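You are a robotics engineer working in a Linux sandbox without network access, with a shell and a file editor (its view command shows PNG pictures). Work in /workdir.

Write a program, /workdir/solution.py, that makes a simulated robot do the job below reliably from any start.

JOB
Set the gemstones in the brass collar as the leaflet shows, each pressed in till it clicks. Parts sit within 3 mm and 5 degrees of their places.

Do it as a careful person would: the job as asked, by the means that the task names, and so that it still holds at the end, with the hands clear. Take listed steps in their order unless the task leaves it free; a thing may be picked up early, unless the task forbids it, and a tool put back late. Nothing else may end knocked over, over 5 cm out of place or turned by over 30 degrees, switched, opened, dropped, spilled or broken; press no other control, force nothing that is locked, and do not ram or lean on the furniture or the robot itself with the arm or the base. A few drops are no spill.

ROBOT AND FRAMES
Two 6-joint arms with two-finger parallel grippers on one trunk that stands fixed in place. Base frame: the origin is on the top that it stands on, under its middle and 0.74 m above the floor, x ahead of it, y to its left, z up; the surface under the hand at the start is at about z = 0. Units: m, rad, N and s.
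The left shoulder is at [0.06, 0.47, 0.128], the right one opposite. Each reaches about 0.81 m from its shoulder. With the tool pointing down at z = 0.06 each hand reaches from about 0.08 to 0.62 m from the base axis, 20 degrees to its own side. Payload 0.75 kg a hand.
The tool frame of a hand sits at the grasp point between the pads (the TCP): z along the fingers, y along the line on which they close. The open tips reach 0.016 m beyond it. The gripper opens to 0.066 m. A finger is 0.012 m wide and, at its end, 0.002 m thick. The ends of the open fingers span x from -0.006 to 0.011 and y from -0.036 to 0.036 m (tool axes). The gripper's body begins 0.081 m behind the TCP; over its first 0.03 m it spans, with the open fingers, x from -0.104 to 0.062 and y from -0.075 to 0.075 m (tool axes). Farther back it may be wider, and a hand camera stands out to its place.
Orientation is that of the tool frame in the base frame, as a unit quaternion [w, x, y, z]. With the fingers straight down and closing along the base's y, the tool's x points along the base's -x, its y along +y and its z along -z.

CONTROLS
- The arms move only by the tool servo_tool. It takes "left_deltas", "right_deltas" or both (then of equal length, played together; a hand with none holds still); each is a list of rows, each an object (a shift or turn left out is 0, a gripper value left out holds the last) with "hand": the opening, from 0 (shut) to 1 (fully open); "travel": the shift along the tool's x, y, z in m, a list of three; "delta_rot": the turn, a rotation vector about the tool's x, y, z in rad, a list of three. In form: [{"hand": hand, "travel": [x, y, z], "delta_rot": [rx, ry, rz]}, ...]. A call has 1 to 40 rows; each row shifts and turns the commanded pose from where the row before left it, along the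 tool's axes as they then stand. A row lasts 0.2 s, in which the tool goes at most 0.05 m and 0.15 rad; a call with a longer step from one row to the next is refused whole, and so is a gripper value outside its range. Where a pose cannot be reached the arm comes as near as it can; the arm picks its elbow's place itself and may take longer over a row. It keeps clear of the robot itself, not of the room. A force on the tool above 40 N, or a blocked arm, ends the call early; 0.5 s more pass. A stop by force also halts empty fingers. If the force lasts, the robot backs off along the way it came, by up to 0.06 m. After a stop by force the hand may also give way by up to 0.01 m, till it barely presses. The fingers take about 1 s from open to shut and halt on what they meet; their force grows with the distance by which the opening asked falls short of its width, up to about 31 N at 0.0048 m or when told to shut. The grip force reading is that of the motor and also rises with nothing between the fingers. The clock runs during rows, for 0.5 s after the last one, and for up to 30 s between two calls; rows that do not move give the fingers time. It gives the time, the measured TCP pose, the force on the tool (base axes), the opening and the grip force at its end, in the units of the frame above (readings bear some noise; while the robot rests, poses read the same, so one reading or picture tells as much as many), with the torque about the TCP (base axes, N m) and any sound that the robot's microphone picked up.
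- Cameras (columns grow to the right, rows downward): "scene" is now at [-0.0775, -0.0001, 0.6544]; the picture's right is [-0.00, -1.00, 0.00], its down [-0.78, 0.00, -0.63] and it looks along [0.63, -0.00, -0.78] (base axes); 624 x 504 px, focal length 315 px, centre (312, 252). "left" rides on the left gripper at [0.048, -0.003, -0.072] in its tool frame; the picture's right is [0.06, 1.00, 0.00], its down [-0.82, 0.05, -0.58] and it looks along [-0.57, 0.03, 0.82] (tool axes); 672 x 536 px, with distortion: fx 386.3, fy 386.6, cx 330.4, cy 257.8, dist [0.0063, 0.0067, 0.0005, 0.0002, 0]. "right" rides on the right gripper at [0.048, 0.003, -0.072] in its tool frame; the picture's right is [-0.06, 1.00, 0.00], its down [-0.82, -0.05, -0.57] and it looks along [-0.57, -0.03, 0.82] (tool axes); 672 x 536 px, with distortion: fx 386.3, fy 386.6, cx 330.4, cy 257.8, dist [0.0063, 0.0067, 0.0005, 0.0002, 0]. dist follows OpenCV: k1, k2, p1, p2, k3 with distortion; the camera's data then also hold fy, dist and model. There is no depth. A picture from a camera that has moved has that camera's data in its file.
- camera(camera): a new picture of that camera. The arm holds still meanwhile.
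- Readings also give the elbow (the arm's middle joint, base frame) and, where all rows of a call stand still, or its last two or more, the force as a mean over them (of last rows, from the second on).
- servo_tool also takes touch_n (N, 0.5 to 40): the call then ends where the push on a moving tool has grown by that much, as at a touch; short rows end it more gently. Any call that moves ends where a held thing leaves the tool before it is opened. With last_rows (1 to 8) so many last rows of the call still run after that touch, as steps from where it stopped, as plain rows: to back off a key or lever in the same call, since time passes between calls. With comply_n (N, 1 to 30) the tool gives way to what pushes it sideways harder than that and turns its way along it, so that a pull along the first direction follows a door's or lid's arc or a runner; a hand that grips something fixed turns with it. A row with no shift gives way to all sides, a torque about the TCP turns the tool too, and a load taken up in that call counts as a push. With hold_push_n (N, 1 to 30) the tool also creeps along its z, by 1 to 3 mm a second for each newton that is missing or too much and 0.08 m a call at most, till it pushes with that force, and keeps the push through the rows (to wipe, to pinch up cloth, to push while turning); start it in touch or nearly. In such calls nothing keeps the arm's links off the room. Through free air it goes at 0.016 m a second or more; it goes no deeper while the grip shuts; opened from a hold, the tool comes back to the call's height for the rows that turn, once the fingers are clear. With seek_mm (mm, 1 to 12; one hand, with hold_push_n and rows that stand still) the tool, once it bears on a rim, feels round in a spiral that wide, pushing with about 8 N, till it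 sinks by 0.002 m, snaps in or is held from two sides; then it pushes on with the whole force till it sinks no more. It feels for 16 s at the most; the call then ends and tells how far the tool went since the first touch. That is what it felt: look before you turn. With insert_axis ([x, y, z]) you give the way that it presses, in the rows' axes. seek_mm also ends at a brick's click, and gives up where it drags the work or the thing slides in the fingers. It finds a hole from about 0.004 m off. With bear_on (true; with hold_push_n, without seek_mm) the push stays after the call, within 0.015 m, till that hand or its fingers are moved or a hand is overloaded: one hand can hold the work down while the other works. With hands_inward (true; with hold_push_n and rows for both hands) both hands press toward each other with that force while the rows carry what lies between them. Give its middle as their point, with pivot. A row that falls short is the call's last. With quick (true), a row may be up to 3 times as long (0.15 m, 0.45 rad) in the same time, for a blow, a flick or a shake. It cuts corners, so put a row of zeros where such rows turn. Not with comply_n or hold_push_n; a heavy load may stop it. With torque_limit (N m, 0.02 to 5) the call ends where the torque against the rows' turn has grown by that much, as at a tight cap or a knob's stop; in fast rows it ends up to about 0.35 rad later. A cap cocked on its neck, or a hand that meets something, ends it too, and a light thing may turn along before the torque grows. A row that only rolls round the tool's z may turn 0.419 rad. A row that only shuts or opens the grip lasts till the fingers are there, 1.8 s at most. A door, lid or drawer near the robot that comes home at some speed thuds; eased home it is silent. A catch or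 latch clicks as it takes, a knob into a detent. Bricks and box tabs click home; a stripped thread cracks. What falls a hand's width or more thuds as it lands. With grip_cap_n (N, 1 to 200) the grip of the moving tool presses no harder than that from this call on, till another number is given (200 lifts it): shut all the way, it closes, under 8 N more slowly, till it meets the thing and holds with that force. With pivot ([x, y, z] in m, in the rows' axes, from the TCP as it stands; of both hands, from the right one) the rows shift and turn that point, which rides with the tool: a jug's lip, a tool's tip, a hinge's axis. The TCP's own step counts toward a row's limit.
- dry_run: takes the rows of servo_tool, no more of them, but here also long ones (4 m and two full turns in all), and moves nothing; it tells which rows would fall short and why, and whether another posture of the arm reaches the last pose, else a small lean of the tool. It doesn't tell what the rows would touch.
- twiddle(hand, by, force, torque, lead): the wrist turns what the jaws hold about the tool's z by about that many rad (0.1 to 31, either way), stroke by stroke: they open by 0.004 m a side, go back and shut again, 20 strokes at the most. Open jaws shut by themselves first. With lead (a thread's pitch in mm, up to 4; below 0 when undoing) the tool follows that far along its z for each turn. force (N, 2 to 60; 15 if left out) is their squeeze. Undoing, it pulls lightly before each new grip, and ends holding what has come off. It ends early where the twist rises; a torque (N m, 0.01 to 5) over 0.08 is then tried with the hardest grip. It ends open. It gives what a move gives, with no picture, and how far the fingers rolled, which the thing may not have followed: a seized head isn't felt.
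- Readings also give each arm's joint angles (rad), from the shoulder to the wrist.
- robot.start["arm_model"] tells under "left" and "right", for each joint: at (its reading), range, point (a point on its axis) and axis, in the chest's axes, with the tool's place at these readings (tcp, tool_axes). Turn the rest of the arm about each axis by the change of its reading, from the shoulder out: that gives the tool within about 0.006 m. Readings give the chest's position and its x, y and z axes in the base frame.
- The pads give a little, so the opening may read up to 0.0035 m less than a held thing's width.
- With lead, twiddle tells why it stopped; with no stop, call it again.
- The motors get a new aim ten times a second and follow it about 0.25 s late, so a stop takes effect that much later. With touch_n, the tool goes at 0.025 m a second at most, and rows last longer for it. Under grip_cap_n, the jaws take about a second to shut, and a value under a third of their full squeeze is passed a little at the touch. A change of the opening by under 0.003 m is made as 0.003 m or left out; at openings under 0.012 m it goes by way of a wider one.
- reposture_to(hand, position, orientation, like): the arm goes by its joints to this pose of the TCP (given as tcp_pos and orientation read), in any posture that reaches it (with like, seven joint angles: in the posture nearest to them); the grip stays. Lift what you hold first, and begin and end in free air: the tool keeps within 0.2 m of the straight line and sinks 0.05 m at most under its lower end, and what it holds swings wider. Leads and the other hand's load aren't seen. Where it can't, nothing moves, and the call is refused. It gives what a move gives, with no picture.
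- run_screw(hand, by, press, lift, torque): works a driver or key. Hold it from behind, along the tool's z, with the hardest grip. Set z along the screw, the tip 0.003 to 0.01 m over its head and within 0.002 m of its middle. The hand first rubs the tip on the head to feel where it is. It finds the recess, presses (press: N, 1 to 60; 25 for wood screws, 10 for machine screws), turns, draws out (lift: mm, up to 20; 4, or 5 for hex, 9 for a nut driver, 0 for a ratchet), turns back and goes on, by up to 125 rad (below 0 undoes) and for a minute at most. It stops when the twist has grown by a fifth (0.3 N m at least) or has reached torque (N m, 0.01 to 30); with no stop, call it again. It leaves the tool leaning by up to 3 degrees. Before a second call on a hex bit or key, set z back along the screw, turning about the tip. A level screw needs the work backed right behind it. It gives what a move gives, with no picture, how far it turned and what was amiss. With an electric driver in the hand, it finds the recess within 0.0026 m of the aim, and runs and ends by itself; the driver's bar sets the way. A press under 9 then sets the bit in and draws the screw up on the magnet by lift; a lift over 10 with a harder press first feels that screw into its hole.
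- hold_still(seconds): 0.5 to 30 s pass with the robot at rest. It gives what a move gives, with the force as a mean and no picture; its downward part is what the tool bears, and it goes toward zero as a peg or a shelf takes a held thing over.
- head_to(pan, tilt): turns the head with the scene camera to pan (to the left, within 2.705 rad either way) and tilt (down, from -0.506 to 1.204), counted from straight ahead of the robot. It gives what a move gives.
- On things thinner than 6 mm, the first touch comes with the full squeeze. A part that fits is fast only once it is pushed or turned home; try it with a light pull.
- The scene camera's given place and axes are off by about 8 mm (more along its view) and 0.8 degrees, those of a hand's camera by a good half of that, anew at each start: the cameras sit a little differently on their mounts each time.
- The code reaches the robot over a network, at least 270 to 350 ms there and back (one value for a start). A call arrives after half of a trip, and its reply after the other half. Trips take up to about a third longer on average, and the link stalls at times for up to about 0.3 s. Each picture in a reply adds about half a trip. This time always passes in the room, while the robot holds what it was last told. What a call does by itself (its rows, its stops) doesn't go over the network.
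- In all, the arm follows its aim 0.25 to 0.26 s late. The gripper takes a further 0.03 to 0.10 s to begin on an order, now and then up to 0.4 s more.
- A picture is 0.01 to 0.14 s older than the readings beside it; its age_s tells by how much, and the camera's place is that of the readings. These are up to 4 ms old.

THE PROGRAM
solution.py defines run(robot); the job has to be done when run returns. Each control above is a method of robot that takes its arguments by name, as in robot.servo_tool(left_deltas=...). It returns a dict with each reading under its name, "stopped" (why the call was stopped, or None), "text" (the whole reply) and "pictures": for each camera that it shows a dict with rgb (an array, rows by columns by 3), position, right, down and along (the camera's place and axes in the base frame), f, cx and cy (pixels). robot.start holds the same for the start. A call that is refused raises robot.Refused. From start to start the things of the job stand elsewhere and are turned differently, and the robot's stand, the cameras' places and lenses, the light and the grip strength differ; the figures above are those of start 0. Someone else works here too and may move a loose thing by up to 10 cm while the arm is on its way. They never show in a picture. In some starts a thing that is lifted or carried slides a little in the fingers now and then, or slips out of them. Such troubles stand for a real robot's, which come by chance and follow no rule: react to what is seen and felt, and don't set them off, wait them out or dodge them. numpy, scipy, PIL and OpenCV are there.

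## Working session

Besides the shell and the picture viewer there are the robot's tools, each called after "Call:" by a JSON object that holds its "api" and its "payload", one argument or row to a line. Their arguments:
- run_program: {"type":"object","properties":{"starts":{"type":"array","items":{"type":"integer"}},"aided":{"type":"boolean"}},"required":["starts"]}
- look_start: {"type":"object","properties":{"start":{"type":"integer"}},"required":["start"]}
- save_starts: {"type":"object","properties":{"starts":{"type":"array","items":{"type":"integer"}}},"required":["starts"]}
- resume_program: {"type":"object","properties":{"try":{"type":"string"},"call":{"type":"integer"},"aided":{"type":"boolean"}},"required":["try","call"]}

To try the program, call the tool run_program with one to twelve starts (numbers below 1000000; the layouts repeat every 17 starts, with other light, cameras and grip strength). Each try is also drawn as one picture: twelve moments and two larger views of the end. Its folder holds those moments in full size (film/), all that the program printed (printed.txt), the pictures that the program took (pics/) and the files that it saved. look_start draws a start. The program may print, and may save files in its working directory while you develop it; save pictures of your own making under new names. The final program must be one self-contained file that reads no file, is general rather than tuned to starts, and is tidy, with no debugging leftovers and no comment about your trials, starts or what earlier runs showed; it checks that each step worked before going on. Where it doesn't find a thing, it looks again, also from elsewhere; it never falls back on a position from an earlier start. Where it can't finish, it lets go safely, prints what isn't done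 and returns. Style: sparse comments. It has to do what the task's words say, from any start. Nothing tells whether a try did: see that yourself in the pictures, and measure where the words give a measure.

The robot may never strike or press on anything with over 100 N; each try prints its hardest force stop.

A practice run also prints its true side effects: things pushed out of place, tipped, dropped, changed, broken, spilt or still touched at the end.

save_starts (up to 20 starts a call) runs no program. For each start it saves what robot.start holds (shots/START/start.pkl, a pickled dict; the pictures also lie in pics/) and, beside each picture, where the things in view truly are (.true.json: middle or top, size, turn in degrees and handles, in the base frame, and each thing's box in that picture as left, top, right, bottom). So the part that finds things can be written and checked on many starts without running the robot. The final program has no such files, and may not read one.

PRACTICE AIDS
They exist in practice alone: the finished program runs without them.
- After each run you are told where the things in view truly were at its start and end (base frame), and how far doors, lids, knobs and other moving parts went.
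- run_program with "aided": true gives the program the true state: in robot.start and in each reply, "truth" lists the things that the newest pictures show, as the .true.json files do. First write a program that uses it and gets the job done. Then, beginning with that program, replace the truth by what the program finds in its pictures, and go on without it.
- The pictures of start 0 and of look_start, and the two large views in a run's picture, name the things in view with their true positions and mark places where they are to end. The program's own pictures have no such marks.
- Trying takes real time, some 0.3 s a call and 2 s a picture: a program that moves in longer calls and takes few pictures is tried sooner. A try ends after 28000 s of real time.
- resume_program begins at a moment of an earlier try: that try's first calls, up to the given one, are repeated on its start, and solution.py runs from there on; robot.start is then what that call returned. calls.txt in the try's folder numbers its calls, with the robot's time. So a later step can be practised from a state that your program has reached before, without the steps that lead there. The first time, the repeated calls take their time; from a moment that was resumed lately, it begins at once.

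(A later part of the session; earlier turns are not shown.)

```bash
cd /workdir && ls && cat build.sh && wc -l src/*.py && cat src/a_geom.py src/d_arm.py
```

```text
an1.py
an10.py
an11.py
an12.py
an13.py
an2.py
an3.py
an4.py
an5.py
an6.py
an7.py
an8.py
an9.py
ba.pkl
ba.py
ba2.py
build.sh
crop.py
dev.py
ex_head.py
fing.py
fing2.py
kin.py
mont.py
pics
plot.py
runs
shots
show.py
solution.py
src
src_v0
start0
t1.py
t2.py
t3.py
tmp
vis0.py
#!/bin/sh
# build.sh [dev [limit]]
cd /workdir
cat src/[a-y]_*.py > solution.py
if [ "$1" = dev ]; then sed "s/^_LIMIT = 99/_LIMIT = ${2:-99}/" src/z_dev.py >> solution.py; fi
python3 -m py_compile solution.py && rm -rf __pycache__
  117 src/a_geom.py
  340 src/b_vision.py
   48 src/c_model.py
  175 src/d_arm.py
  254 src/e_job.py
   64 src/x_exp.py
   66 src/z_dev.py
 1064 total
"""Sets the gemstones in the brass collar, in the leaflet's order, and presses each one home."""
import copy

import cv2
import numpy as np
from scipy.optimize import least_squares
from scipy.spatial.transform import Rotation

UP = np.array([0.0, 0.0, 1.0])
DOWN = np.diag([-1.0, 1.0, -1.0])
FINGERTIPS = np.array([0.0, 0.0, 0.016])
FULL_OPEN = 0.066

# Stones: radius, height of the straight wall, height of the dome.
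STONES = {
    'red': (0.0140, 0.0090, 0.0080),
    'blue': (0.0115, 0.0090, 0.0067),
    'green': (0.0095, 0.0090, 0.0055),
    'white': (0.0075, 0.0090, 0.0043),
}
# The leaflet: stones from the middle socket to either end, and its steps.
HALF_ROW = ['red', 'white', 'blue', 'white', 'green', 'white', 'green']
STEPS = [('red', 'blue'), ('green',), ('white',)]

# The collar, about its middle, with its gap toward +x.
HALF_SOCKETS = np.array([[-60.0, 0.0], [-54.68, 28.31], [-41.11, 50.81], [-20.69, 67.43],
                         [2.21, 75.72], [26.5, 76.08], [49.53, 68.22]]) / 1000
RIM_Z = 0.0235
PLATE_Z = 0.0215
SEAT_Z = 0.0208
LIP_Z = 0.0245
INNER_EDGE = (0.0228, 0.0596)
OUTER_EDGE = (0.0113, np.array([94.45, 94.6, 94.9, 95.0, 94.4, 93.0]) / 1000)
TRAY_Z = 0.005

SOCKETS = np.vstack([HALF_SOCKETS[:0:-1] * [1, -1], HALF_SOCKETS])
KINDS = HALF_ROW[:0:-1] + HALF_ROW


class Failed(Exception):
    pass


def rot(v):
    return cv2.Rodrigues(np.asarray(v, float))[0]


def log_rot(R):
    return Rotation.from_matrix(R).as_rotvec()


def from_quat(q):
    return Rotation.from_quat([q[1], q[2], q[3], q[0]]).as_matrix()


def to_quat(R):
    return np.roll(Rotation.from_matrix(R).as_quat(), 1).tolist()


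def unit(v):
    v = np.asarray(v, float)
    return v / (np.linalg.norm(v, axis=-1, keepdims=True) + 1e-12)


def wrap(a):
    return (a + np.pi) % (2 * np.pi) - np.pi


def upright(yaw):
    return rot(UP * yaw) @ DOWN


def circle(angles):
    return np.stack([np.cos(angles), np.sin(angles), 0 * angles], -1)


class Chain:
    """The kinematics of one arm, from the model that the robot gives at the start."""
    JOINTS = [0, 1, 3, 4, 5, 6]

    def __init__(self, start, side):
        model = start['arm_model'][side]
        pick = lambda key: np.array(model[key], float)[self.JOINTS]
        self.at, self.limits, self.axes = pick('at'), pick('range'), unit(pick('axis'))
        self.points = pick('point') + start['chest position']
        self.tcp = np.array(model['tcp']) + start['chest position']
        self.frame = Rotation.from_matrix(np.array(model['tool_axes']).T).as_matrix()

    def forward(self, q):
        R, t, points, axes = np.eye(3), np.zeros(3), [], []
        for point, axis, angle in zip(self.points, self.axes, q - self.at):
            points.append(R @ point + t)
            axes.append(R @ axis)
            turn = rot(axis * angle)
            t, R = t + R @ (point - turn @ point), R @ turn
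        p = R @ self.tcp + t
        return p, R @ self.frame, np.vstack([np.cross(axes, p - points).T, np.transpose(axes)])

    def blend(self, q, p, R):
        """The joint angles that best fit both the joint readings and the finer reading of the pose."""
        at, axes, J = self.forward(q)
        weighted = J.T * np.repeat([150.0, 0.5], 3)
        return q + np.linalg.solve(weighted @ J + np.eye(6), weighted @ np.r_[p - at, log_rot(R @ axes.T)])


def solve(forward, p, R, q, free=slice(None)):
    """Joint angles near q for a pose, or for a point if R is None; only the free joints move."""
    q = np.array(q, float)
    for _ in range(60):
        at, axes, J = forward(q)
        miss = p - at if R is None else np.r_[p - at, log_rot(R @ axes.T)]
        if np.abs(miss).max() < 2e-6:
            return q
        J = J[:len(miss), free]
        step = np.linalg.solve(J.T @ J + 1e-8 * np.eye(J.shape[1]), J.T @ miss)
        q[free] += step * min(1, 0.25 / np.abs(step).max())
    raise Failed('a place is out of reach')


class Arm:
    """One arm with its camera. Its joints stick within a band about the command, which every move allows for."""
    WRIST = np.array([0, 0, 0, 1, 1, 0])
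    STIFFNESS = np.array([60, 120, 160, 25, 30, 20])

    def __init__(self, robot, side, model):
        self.robot, self.side, self.model = robot, side, model
        self.sign = 1 if side == 'left' else -1
        self.chain = Chain(robot.start, side)
        self.shoulder = self.chain.points[0]
        self.clicked = False
        self.read(robot.start)
        self.command, self.anchored = self.q, False
        view = View(robot.start['pictures'][side])
        p, R, _ = self.chain.forward(self.q)
        self.given_mount = self.mount = R.T @ (view.p - p), R.T @ view.R

    def read(self, reply):
        p, R = np.array(reply[self.side + '_tcp_pos']), from_quat(reply[self.side + '_orientation'])
        self.q = self.chain.blend(np.array(reply[self.side + '_joint angles'])[Chain.JOINTS], p, R)
        self.width = reply[self.side + '_grip_width']
        self.text = reply['text'].lower()
        self.clicked |= any(sound in self.text.partition('heard:')[2] for sound in ('snap', 'click'))

    def hand(self, q, point=FINGERTIPS, x=None):
        """The true place of a point of the hand, the hand's axes and the Jacobian, at given joint readings."""
        errors = (self.model.x if x is None else x)[Model.ARM[self.side]]
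        sag = np.zeros(6)
        sag[[1, 2, 4]] = errors[6:9] * self.chain.forward(q)[2][2, [1, 2, 4]]
        p, R, J = self.chain.forward(q + errors[:6] + sag)
        axes = R @ rot(errors[12:])
        lever = R @ (errors[9:12] + FINGERTIPS) + axes @ (point - FINGERTIPS)
        J[:3] += np.cross(J[3:].T, lever).T
        return p + lever, axes, J

    def where(self, point=FINGERTIPS):
        return self.hand(self.q, point)[0]

    def joints_for(self, p, R, point=FINGERTIPS):
        q = solve(lambda q: self.hand(q, point), p, R, self.q)
        q[5] = wrap(q[5])
        if (np.abs(q - self.chain.limits.mean(1)) > np.ptp(self.chain.limits, axis=1) / 2 - 0.06).any():
            raise Failed('a place is out of reach')
        return q

    def camera(self, q, x=None):
        p, R, _ = self.hand(q, self.mount[0], x)
        return p, R @ self.mount[1]

    def look(self):
        view = View(self.robot.camera(camera=self.side)['pictures'][self.side])
        R = view.R @ self.given_mount[1].T
        view.q = solve(self.chain.forward, view.p - R @ self.given_mount[0], R, self.q)
        view.p, view.R = self.camera(view.q)
        hide_fingers(view, self.width, self.mount)
        return view

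    def band(self, q):
        """By how much each joint is past its command while it rises, and while it falls."""
        reach = np.linalg.norm((self.chain.forward(q)[0] - self.shoulder)[:2])
        return (np.array([-2, 22 * reach - 6, 30 * reach - 13, -2, -2, -4]) / 1000,
                np.array([3, 70 * reach + 8, 15 * reach + 6, 2, 4, 4]) / 1000)

    def at_rest(self):
        """The command that keeps the arm where it is."""
        return self.q - np.mean(self.band(self.q), 0)

    def anchor(self):
        """Ties the robot's commanded pose to a known one, close to where the arm is."""
        command = self.at_rest()
        p, R, _ = self.chain.forward(command)
        self.read(self.robot.reposture_to(hand=self.side, position=p.tolist(), orientation=to_quat(R),
                                          like=np.insert(command, 2, 0).tolist()))
        self.command, self.anchored = command, True

    def servo(self, rows, **options):
        before = self.q
        reply = self.robot.servo_tool(**{self.side + '_deltas': rows}, **options)
        self.read(reply)
        self.model.drift(self.side, self.q - before)
        done = not reply['stopped'] and 'out of reach' not in self.text
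        if options or not done:
            self.command, self.anchored = self.at_rest(), False
        return done

    def send(self, commands, opening=None):
        """Plays joint commands as rows, and tells whether all of them ran."""
        rows = []
        p, R, _ = self.chain.forward(self.command)
        for a, b in zip([self.command] + commands, commands):
            count = int(np.abs(b - a).max() / 0.13) + 1
            for k in range(1, count + 1):
                to, axes, _ = self.chain.forward(a + (b - a) * k / count)
                rows.append({'travel': (R.T @ (to - p)).tolist(), 'delta_rot': log_rot(R.T @ axes).tolist()})
                p, R = to, axes
        if opening is not None:
            rows[0]['hand'] = float(np.clip(opening / FULL_OPEN, 0, 1))
        self.command = commands[-1]
        return all(self.servo(rows[k:k + 40]) for k in range(0, len(rows), 40))

    def follow(self, path, opening=None):
        """Moves the joints along a path, leading each by the band in which it sticks."""
        command, at, commands = self.command, self.q, []
        for q in path:
            rising, falling = self.band(q)
            way = np.sign(q - at) * (np.abs(q - at) > 0.0003)
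            command = np.where(way > 0, q - rising, np.where(way < 0, q - falling, command))
            at = np.where(way != 0, q, at)
            commands.append(command)
        return self.send(commands + [command, command, at - np.mean(self.band(at), 0)], opening)

    def move(self, p, R=None, point=FINGERTIPS, opening=None, speed=0.025):
        """Takes a point of the hand to p along a straight line."""
        forward = lambda q: self.hand(q, point)
        start, axes, _ = forward(self.q)
        goal = self.joints_for(p, axes if R is None else R, point)
        turn = np.linalg.norm((goal - self.q)[[0, 5]], 1)
        count = int(np.clip(1.3 * max(np.linalg.norm(p - start) / speed, turn / 0.1), 2, 36))
        times = np.arange(1, count + 1) / count
        path = []
        for share in times - 0.3 * np.sin(2 * np.pi * times) / (2 * np.pi):
            near = self.q + share * (goal - self.q)
            path.append(solve(forward, start + share * (p - start), forward(near)[1], near))
        return self.follow(path, opening)

    def landing(self, p, point):
        """The joints at which the point is at p, if only the shoulder and the wrist move."""
        return solve(lambda q: self.hand(q, point), p, None, self.q, [1, 3, 4])

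    def aim(self, p, point, tolerance):
        """Turns the wrist till lowering the shoulder alone brings the point to p."""
        bias = np.zeros(6)
        for _ in range(10):
            goal = self.landing(p, point)
            way = (goal - self.q) * self.WRIST
            misses = np.abs(way) * np.linalg.norm(self.hand(self.q, point)[2][:3], axis=0)
            if np.linalg.norm(misses) < tolerance:
                return True
            turning = misses > tolerance / 2
            command = self.at_rest() + way * turning + bias
            shake = 0.008 * np.sign(way) * turning
            self.send([command + k * shake for k in (2, -1, 0.5, 0)])
            bias += 0.3 * (goal - self.q) * turning
        return False

    def lower(self, z, point, tries=3):
        """Lowers the point to height z by the shoulder alone."""
        for extra in range(tries):
            p, _, J = self.hand(self.q, point)
            if p[2] < z + 0.0005:
                return True
            edge = self.at_rest()
            edge[1] = self.q[1] - self.band(self.q)[0][1] + 0.002 * extra
            way = np.eye(6)[1] * (z - p[2]) / J[2, 1]
            count = int((p[2] - z) / 0.003) + 1
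            self.send([edge + way * k / count for k in range(count + 1)])
        return self.where(point)[2] < z + 0.0005

    def bearing(self, force, point):
        """The change of command that makes a point of the hand push straight down with about that force."""
        return -force * self.hand(self.q, point)[2][2] / self.STIFFNESS

    def press(self, forces):
        """Presses harder step by step, till the click is heard."""
        for force in forces:
            done = self.servo([{'travel': [0, 0, 0]}] * 10, hold_push_n=force)
            if self.clicked or not done:
                break
        return self.clicked

    def grip(self, opening):
        self.send([self.at_rest()])
        self.send([self.command] * 3, opening)
```

```bash
cd /workdir && cat src/e_job.py src/x_exp.py src/z_dev.py
```

```text
CARRY_Z = 0.062
HOLD = 0.0048
BOSS_Z = 0.0207
REACH = 0.565


def height(kind):
    return sum(STONES[kind][1:])


def heading(v):
    return np.arctan2(v[1], v[0])


class Job:
    def __init__(self, robot):
        self.model = Model()
        self.left, self.right = self.arms = [Arm(robot, side, self.model) for side in ('left', 'right')]
        self.filled = []
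        self.loose = []
        self.busy = None
        self.collar_known = False
        self.mount_views = {arm: [View(robot.start['pictures'][arm.side])] for arm in self.arms}

    def other(self, arm):
        return self.left if arm is self.right else self.right

    def travel(self, arm, p, yaw, opening=None):
        """Goes to a place by way of a height that clears the work."""
        p, at = np.array(p, float), arm.where()
        if at[2] < CARRY_Z - 0.012:
            arm.move(np.r_[at[:2], CARRY_Z])
        if not arm.anchored:
            arm.anchor()
        if not arm.move(np.r_[p[:2], max(p[2], CARRY_Z)], upright(yaw), opening=opening):
            raise Failed('the arm was stopped on its way')
        if p[2] < CARRY_Z:
            arm.move(p, upright(yaw))

    def park(self, arm):
        self.travel(arm, [0.25, 0.3 * arm.sign, 0.12], -0.7 * arm.sign)

    def take_turn(self, arm):
        if self.busy is not arm:
            self.park(self.other(arm))
            self.busy = arm

    def see_collar(self, arm, view, spread=(0.003, 0.02), reaches=(8, 5, 3, 2)):
        origin, R = collar_frame(self.model.x[Model.COLLAR])
        fit = fit_collar(view, (R.T @ (view.p - origin), R.T @ view.R), self.filled, spread, reaches, view.hidden)
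        if fit is None or fit[2] < 40 or fit[3] < 0.65:
            return False
        (p, axes), info = fit[:2]

        def misfit(x):
            origin, R = collar_frame(x[Model.COLLAR])
            eye, turned = arm.camera(view.q, x)
            return np.r_[R.T @ (eye - origin) - p, log_rot(R.T @ turned @ axes.T)]

        lever = np.cross(np.eye(3), axes @ arm.mount[1].T @ (arm.mount[0] - FINGERTIPS))
        shift = np.block([[np.eye(3), lever.T], [np.zeros((3, 3)), np.eye(3)]])
        noise = shift @ np.diag([0.0003] * 3 + [0.003] * 3) ** 2 @ shift.T
        done = self.model.update(misfit, info, noise, 8)
        view.p, view.R = arm.camera(view.q)
        return done

    def see_stone(self, arm, view, stone):
        seen = view.R.T @ (stone.base - view.p)

        def misfit(x):
            eye, axes = arm.camera(view.q, x)
            return axes.T @ (x[Model.STONE] - eye) - seen

        noise = np.eye(3) * (0.0002 + 0.001 * seen[2]) ** 2 + np.outer(seen, seen) * 0.012 ** 2
        done = self.model.update(misfit, view.R.T @ stone.info @ view.R, noise, 6)
        view.p, view.R = arm.camera(view.q)
        return done

    def learn_arm(self, arm):
        """Finds the collar and, from several views of it, the errors of the arm."""
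        self.take_turn(arm)
        s = arm.sign
        for x, y in ((0.26, 0.1), (0.2, 0.06), (0.32, 0.06), (0.26, 0.17), (0.26, 0.0)):
            self.travel(arm, [x, y * s, 0.17], -s * np.pi / 2, FULL_OPEN)
            view = arm.look()
            self.mount_views[arm].append(view)
            mount = fit_mount(self.mount_views[arm], arm.width, arm.given_mount)
            if mount is None:
                continue
            arm.mount = mount
            view.p, view.R = arm.camera(view.q)
            view.hidden[:] = 0
            hide_fingers(view, arm.width, mount)
            score, place = spot_collar(view)
            if score < 0.45:
                continue
            origin, R = collar_frame(place)
            if not self.collar_known:
                self.model.restart(Model.COLLAR, place, [0.1, 0.1, 0.5, 0.001])
            known, turned = collar_frame(self.model.x[Model.COLLAR])
            view.p, view.R = known + turned @ R.T @ (view.p - origin), turned @ R.T @ view.R
            if self.see_collar(arm, view, (0.01, 0.05), (16, 10, 6, 4, 2.5, 2)):
                self.collar_known = True
                break
        else:
            raise Failed('the collar was not found')
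        for ahead, aside, z, yaw in ((0.01, 0.07, 0.1, -1.57), (-0.03, 0.05, 0.1, -0.7), (-0.05, 0.03, 0.08, 0.3),
                                     (0.05, 0.05, 0.09, -2.5)):
            self.travel(arm, np.r_[self.model.x[Model.COLLAR][:2] + [ahead, s * aside], z], s * yaw)
            self.see_collar(arm, arm.look(), (0.006, 0.04), (20, 12, 7, 4, 2.5, 2))

    def survey(self, arm):
        for x, y in ((0.25, 0.37), (0.2, 0.26), (0.1, 0.27)):
            self.travel(arm, [x, y * arm.sign, 0.19], -arm.sign * np.pi / 2, FULL_OPEN)
            view = arm.look()
            for kind in STONES:
                for stone in spot_stones(view, kind, TRAY_Z, view.hidden):
                    ray = stone.base - view.p
                    place = view.p + ray * (TRAY_Z - view.p[2]) / ray[2]
                    if stone.score < 0.8 or np.linalg.norm(place - stone.base) > 0.06 * np.linalg.norm(ray):
                        continue
                    if place[0] < 0.42 and abs(place[1]) > 0.15 and all(np.linalg.norm(place - p) > 0.012 for _, p in self.loose):
                        self.loose.append((kind, place))

    def pick(self, arm, kind, place):
        """Takes a stone; returns where the middle of its foot is in the hand, or None."""
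        self.take_turn(arm)
        model, radius = self.model, STONES[kind][0]
        yaw = heading(place - arm.shoulder)
        model.restart(Model.STONE, place, [0.01, 0.01, 0.0003 if place[2] < 0.01 else 0.003])
        self.travel(arm, np.r_[place[:2], max(CARRY_Z, place[2] + 0.045)], yaw, 2 * radius + 0.016)
        for reach, rise in ((0.012, height(kind) + 0.007), (0.003, HOLD + 0.004)):
            view = arm.look()
            if place[2] > 0.01:
                self.see_collar(arm, view)
            stone = search_stone(view, kind, model.x[Model.STONE], UP, view.hidden, np.eye(3)[:2], reach,
                                 np.eye(3) * 0.003 ** 2)
            if not (stone.sure and self.see_stone(arm, view, stone)) and reach > 0.01:
                return None
            arm.move(model.x[Model.STONE] + UP * rise, upright(yaw), speed=0.008)
        goal = model.x[Model.STONE] + UP * HOLD
        arm.aim(goal, FINGERTIPS, 0.0008)
        arm.lower(goal[2], FINGERTIPS)
        arm.grip(0)
        if abs(arm.width - 2 * radius) > 0.004:
            arm.grip(2 * radius + 0.016)
            return None
        p, R, _ = arm.hand(arm.q, np.zeros(3))
        return R.T @ (model.x[Model.STONE] - p) * [1, 0, 1]

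    def see_held(self, arm, view, kind, foot):
        """Where the held stone's foot is in the hand now; hides the stone in the view."""
        close = copy.copy(view)
        close.p, close.R = arm.mount
        stone = search_stone(close, kind, foot, -UP, 0 * view.hidden, np.eye(3)[::2], 0.004, np.eye(3) * 0.002 ** 2)
        if stone.sure:
            ray = stone.base - close.p
            noise = np.eye(3) * 0.0001 ** 2 + np.outer(ray, ray) * 0.01 ** 2
            spread = np.eye(3) * (0.0005 ** 2 + np.sum(np.cross(stone.base - foot, unit(ray)) ** 2))
            foot = foot + spread @ np.linalg.solve(spread + noise, stone.base - foot)
        close.cover(view.hidden, silhouette(kind, foot, -UP, close.p)[0], 6)
        return foot

    def bring(self, arm, kind, foot, target, yaw):
        """Brings the held stone to just above target(), looking twice on the way."""
        for rise in (CARRY_Z - HOLD - target()[2], 0.009):
            p = target() + UP * rise
            if rise > 0.01:
                self.travel(arm, np.r_[(p + upright(yaw) @ (FINGERTIPS - foot))[:2], CARRY_Z], yaw)
            else:
                arm.move(p, upright(yaw), foot, speed=0.01)
            view = arm.look()
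            foot = self.see_held(arm, view, kind, foot)
            self.see_collar(arm, view)
        return foot

    def socket_yaw(self, arm, k):
        """Fingers across the row, with the camera facing along the collar where the wrist allows it."""
        seat = self.model.seat(k)
        along = heading(seat - self.model.on_collar([INNER_EDGE[0], 0, 0])) + np.pi / 2
        natural = heading(seat - arm.shoulder)
        toward = self.model.on_collar([-0.03, 0, 0]) - seat
        return min((along, along + np.pi), key=lambda yaw: 10 * (abs(wrap(yaw - natural)) > 2.7)
                   + 0.1 * abs(wrap(yaw - natural)) - 10 * circle(np.array(yaw)) @ toward)

    def set_stone(self, arm, k, foot):
        kind = KINDS[k]
        yaw = self.socket_yaw(arm, k)
        foot = self.bring(arm, kind, foot, lambda: self.model.seat(k), yaw)
        rim = self.model.seat(k) + UP * (RIM_Z - SEAT_Z)
        arm.aim(rim, foot, 0.0004)
        arm.lower(rim[2] + 0.002, foot)
        arm.aim(rim, foot, 0.0003)
        arm.lower(rim[2] - 0.002, foot)
        rest, clicked = arm.command, False
        for force in range(4, 37, 4):
            if not arm.send([rest + arm.pressing(force, foot)] * 2):
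                break
            if 'click' in arm.text:
                clicked = True
                break
        arm.send([(rest + arm.command) / 2, rest, rest])
        arm.grip(2 * STONES[kind][0] + 0.008)
        at = arm.where()
        arm.move(np.r_[at[:2], CARRY_Z - 0.01], speed=0.01)
        arm.look()
        self.filled.append(k)
        return clicked

    def relay(self, arm, kind, foot):
        """Stands the stone on the boss, where both arms reach it."""
        middle = self.model.on_collar([INNER_EDGE[0], 0, BOSS_Z])
        target = lambda: self.model.on_collar([INNER_EDGE[0], 0, BOSS_Z]) + offset
        offset = np.array([-0.01, np.clip(-middle[1], -0.02, 0.02), 0])
        foot = self.bring(arm, kind, foot, target, heading(middle - arm.shoulder))
        arm.lower(target()[2] - 0.0005, foot)
        place = arm.where(foot)
        arm.grip(2 * STONES[kind][0] + 0.012)
        return place

    def reach(self, arm, p):
        return np.linalg.norm((p - arm.shoulder)[:2])

    def fill(self, k):
        kind, seat = KINDS[k], self.model.seat(k)
        index = min((i for i, stone in enumerate(self.loose) if stone[0] == kind),
                    key=lambda i: np.linalg.norm(self.loose[i][1] - seat))
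        place = self.loose.pop(index)[1]
        arm = min(self.arms, key=lambda arm: self.reach(arm, place))
        foot = self.pick(arm, kind, place)
        if foot is None:
            raise Failed('pick')
        if self.reach(arm, seat) > REACH:
            place = self.relay(arm, kind, foot)
            arm = self.other(arm)
            foot = self.pick(arm, kind, place)
            if foot is None:
                raise Failed('relay pick')
        return self.set_stone(arm, k, foot)

    def run(self):
        for arm in (self.right, self.left):
            self.learn_arm(arm)
            self.survey(arm)
        for step in STEPS:
            for kind in step:
                for k in [k for k in range(len(KINDS)) if KINDS[k] == kind][::-1]:
                    self.fill(k)


def run(robot):
    Job(robot).run()


_rng = np.random.default_rng(1)
def _stir(arm, centre, sizes):
    angles = np.arange(len(sizes)) * 2 * np.pi / 8
    arm.send([centre + s * np.array([0, 0, 0, np.cos(a), np.sin(a), 0]) for s, a in zip(sizes, angles)] + [centre])

def _set_stone(self, arm, k, foot):
    kind = KINDS[k]
    yaw = self.socket_yaw(arm, k)
    lip = lambda: self.model.on_collar(np.r_[SOCKETS[k], RIM_Z])
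    foot = self.bring(arm, kind, foot, lip, yaw)
    arm.clicked = False
    for n in range(9):
        a = _rng.uniform(0, 7); off = circle(np.array(a)) * _rng.uniform(0.0003, 0.0022) * (n < 8)
        arm.move(lip() + UP * 0.004, upright(yaw), foot, speed=0.004)
        view = arm.look()
        foot = self.see_held(arm, view, kind, foot)
        self.see_collar(arm, view)
        arm.aim(lip() + off, foot, 0.0007)
        before = arm.where(foot) - lip()
        arm.lower(lip()[2] - 0.005, foot, 1)
        landed = arm.where(foot) - lip()
        centre = arm.command.copy()
        centre[3:5] += (arm.landing(lip() + off, foot) - arm.q)[3:5]
        centre[1] += 0.004
        _stir(arm, centre, np.r_[np.linspace(0.006, 0.02, 8), np.linspace(0.02, 0.0, 16)])
        stirred = arm.where(foot) - lip()
        note('LAND', kind, k, 'off', off[:2] * 1000, 'before', before * 1000, 'landed', landed * 1000, 'stirred', stirred * 1000, _LOG[-1][2][arm.side + '_force'], arm.clicked)
        if arm.clicked or arm.width < 0.005: break
        self.model.P[[30, 31, 32], [30, 31, 32]] += np.array([0.0005, 0.0005, 0.005]) ** 2
    arm.grip(2 * STONES[kind][0] + 0.008)
    top = lambda: self.model.seat(k) + UP * height(kind)
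    arm.move(top() + UP * 0.012, speed=0.01)
    self.filled.append(k)
    view = arm.look()
    self.see_collar(arm, view)
    search_stone(view, kind, self.model.seat(k), UP, view.hidden, np.eye(3)[:2], 0.002, np.eye(3) * 0.001 ** 2)
    if not arm.clicked:
        arm.move(top() + UP * 0.006, upright(yaw), opening=0.004, speed=0.005)
        arm.aim(top(), FINGERTIPS, 0.0008)
        arm.lower(top()[2] - 0.001, FINGERTIPS, 1)
        note('TOUCH', (arm.where() - top()) * 1000, _LOG[-1][2][arm.side + '_force'], arm.clicked, arm.width * 1000)
        arm.look()
        rest = arm.at_rest()
        for f in range(4, 25, 2):
            if arm.clicked: break
            ok = arm.send([rest + arm.bearing(f, FINGERTIPS)] * 4)
            note('PUSH', f, (arm.where() - top()) * 1000, _LOG[-1][2][arm.side + '_force'], arm.clicked, arm.width * 1000)
            if not ok or arm.where()[2] < top()[2] - 0.003: break
        if not arm.anchored: arm.anchor()
        arm.move(top() + UP * 0.012, speed=0.01)
        arm.grip(2 * STONES[kind][0] + 0.008)
        view = arm.look()
        self.see_collar(arm, view)
        search_stone(view, kind, self.model.seat(k), UP, view.hidden, np.eye(3)[:2], 0.002, np.eye(3) * 0.001 ** 2)
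    return arm.clicked
Job.set_stone = _set_stone
def _exp(self):
    for arm in (self.right, self.left):
        self.learn_arm(arm)
        self.survey(arm)
    for k in (6, 8, 12, 10, 5, 1, 3): self.fill(k)
Job.run = _exp


# ---- development only ----
import pickle, traceback, time
_LOG, _OUT = [], []
_LIMIT = 99
def note(*a):
    f = lambda x: (np.round(x, 2).tolist() if isinstance(x, (np.ndarray, float, np.floating)) else x)
    _OUT.append('%4d ' % len(_LOG) + ' '.join(str(f(x)) for x in a))
_PLAIN = ('t:', 'left_', 'right_', 'chest', 'head', 'taken', 'left joints', 'right joints', 'stops so far')
class _Spy:
    def __init__(s, robot):
        s.r = robot; s.start = robot.start; s.Refused = robot.Refused
    def __getattr__(s, name):
        def call(**kw):
            try: r = getattr(s.r, name)(**kw)
            except s.r.Refused as e:
                _LOG.append((name, kw, {'refused': str(e)})); note('REFUSED', name, str(e)); raise
            c = dict(r); c['pictures'] = {k: {a: b for a, b in p.items() if a != 'rgb'} for k, p in r.get('pictures', {}).items()}
            _LOG.append((name, kw, c))
            extra = [x for x in r['text'].split('\n') if not x.startswith(_PLAIN)]
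            if extra or r.get('stopped'): note('   TEXT', r.get('stopped'), extra)
            return r
        return call
def _wrap(cls, name, after, before=None):
    if not hasattr(cls, name): return
    f = getattr(cls, name)
    def g(s, *a, **k):
        b = before(s, *a, **k) if before else None
        r = f(s, *a, **k); after(s, r, b, *a, **k); return r
    setattr(cls, name, g)
_PLAY = []
def _sent(s, r, b, *a, **k):
    rep = _LOG[-1][2]
    _PLAY.append((len(_LOG), s.side, b[0], b[1], s.q, s.command))
    note('     ', s.side[0], 'tip', s.where() * 1000, 'lag', np.round((s.q - s.command) * 1000).astype(int), 'F', rep.get(s.side + '_force'), 'w', s.width * 1000, rep.get(s.side + '_grasp_force'))
_wrap(Arm, 'send', _sent, lambda s, *a, **k: (s.q, s.command))
_wrap(Arm, 'move', lambda s, r, b, p, R=None, point=FINGERTIPS, **k: note('   move err', (s.where(point) - p) * 1000))
_wrap(Arm, 'aim', lambda s, r, b, p, point, tol: note('   aim', r, 'at', (s.where(point) - p) * 1000))
_wrap(Arm, 'lower', lambda s, r, b, z, point, *a: note('   lower', r, 'dz', (s.where(point)[2] - z) * 1000))
_wrap(Job, 'see_collar', lambda s, r, b, arm, v, *a, **k: note('  see_collar', r, _FIT[0], 'shift', (arm.where() - s.model.seat(6) - b) * 1000, 'collar', s.model.x[Model.COLLAR] * 1000), lambda s, arm, *a, **k: arm.where() - s.model.seat(6))
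_wrap(Job, 'see_stone', lambda s, r, b, arm, v, st: note('  see_stone', r, 'shift', (s.model.x[Model.STONE] - arm.where() - b) * 1000, 'at', s.model.x[Model.STONE] * 1000), lambda s, arm, *a: s.model.x[Model.STONE] - arm.where())
_wrap(Job, 'see_held', lambda s, r, b, arm, v, kind, foot, *a: note('  see_held', foot * 1000, '->', r if r is None else r * 1000))
_wrap(Job, 'pick', lambda s, r, b, *a: note('PICKED', r if r is None else r * 1000), lambda s, arm, kind, place, *a: note('PICK', arm.side, kind, place * 1000))
_wrap(Job, 'survey', lambda s, r, b, *a: note('LOOSE', [(k[0], np.round(p[:2] * 1000, 1).tolist()) for k, p, *_ in s.loose]))
_wrap(Job, 'learn_arm', lambda s, r, b, arm: note('LEARNT', arm.side, s.model.x[Model.ARM[arm.side]] * 1000, 'mount', (arm.mount[0] - arm.given_mount[0]) * 1000))
def _set(s, r, b, arm, k, *a):
    note('SET', k, KINDS[k], r, 'seat', s.model.seat(k) * 1000); print('set', k, KINDS[k], r, 'call', len(_LOG))
    if len(s.filled) >= _LIMIT: raise KeyboardInterrupt
_wrap(Job, 'set_stone', _set, lambda s, arm, k, *a: note('SETTING', arm.side, k, KINDS[k]))
_FIT = [None]; _fc = fit_collar
def fit_collar(*a):
    r = _fc(*a); _FIT[0] = r and (r[2], round(float(r[3]), 2)); return r
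_ss = search_stone
def search_stone(view, kind, base, axis, mask, ways, reach, spread):
    r = _ss(view, kind, base, axis, mask, ways, reach, spread)
    if spread[0, 0] < 0.009 ** 2: note('  search', kind, 'score', r.score, 'outline', r.outline, 'off', (r.base - base) * 1000)
    return r
_run = run
def run(robot):
    try: _run(_Spy(robot))
    except KeyboardInterrupt: pass
    except Exception: traceback.print_exc(); note(traceback.format_exc())
    finally:
        open('notes.txt', 'w').write('\n'.join(_OUT) + '\n')
        pickle.dump((robot.start, _LOG, _PLAY), open('log.pkl', 'wb'))
```

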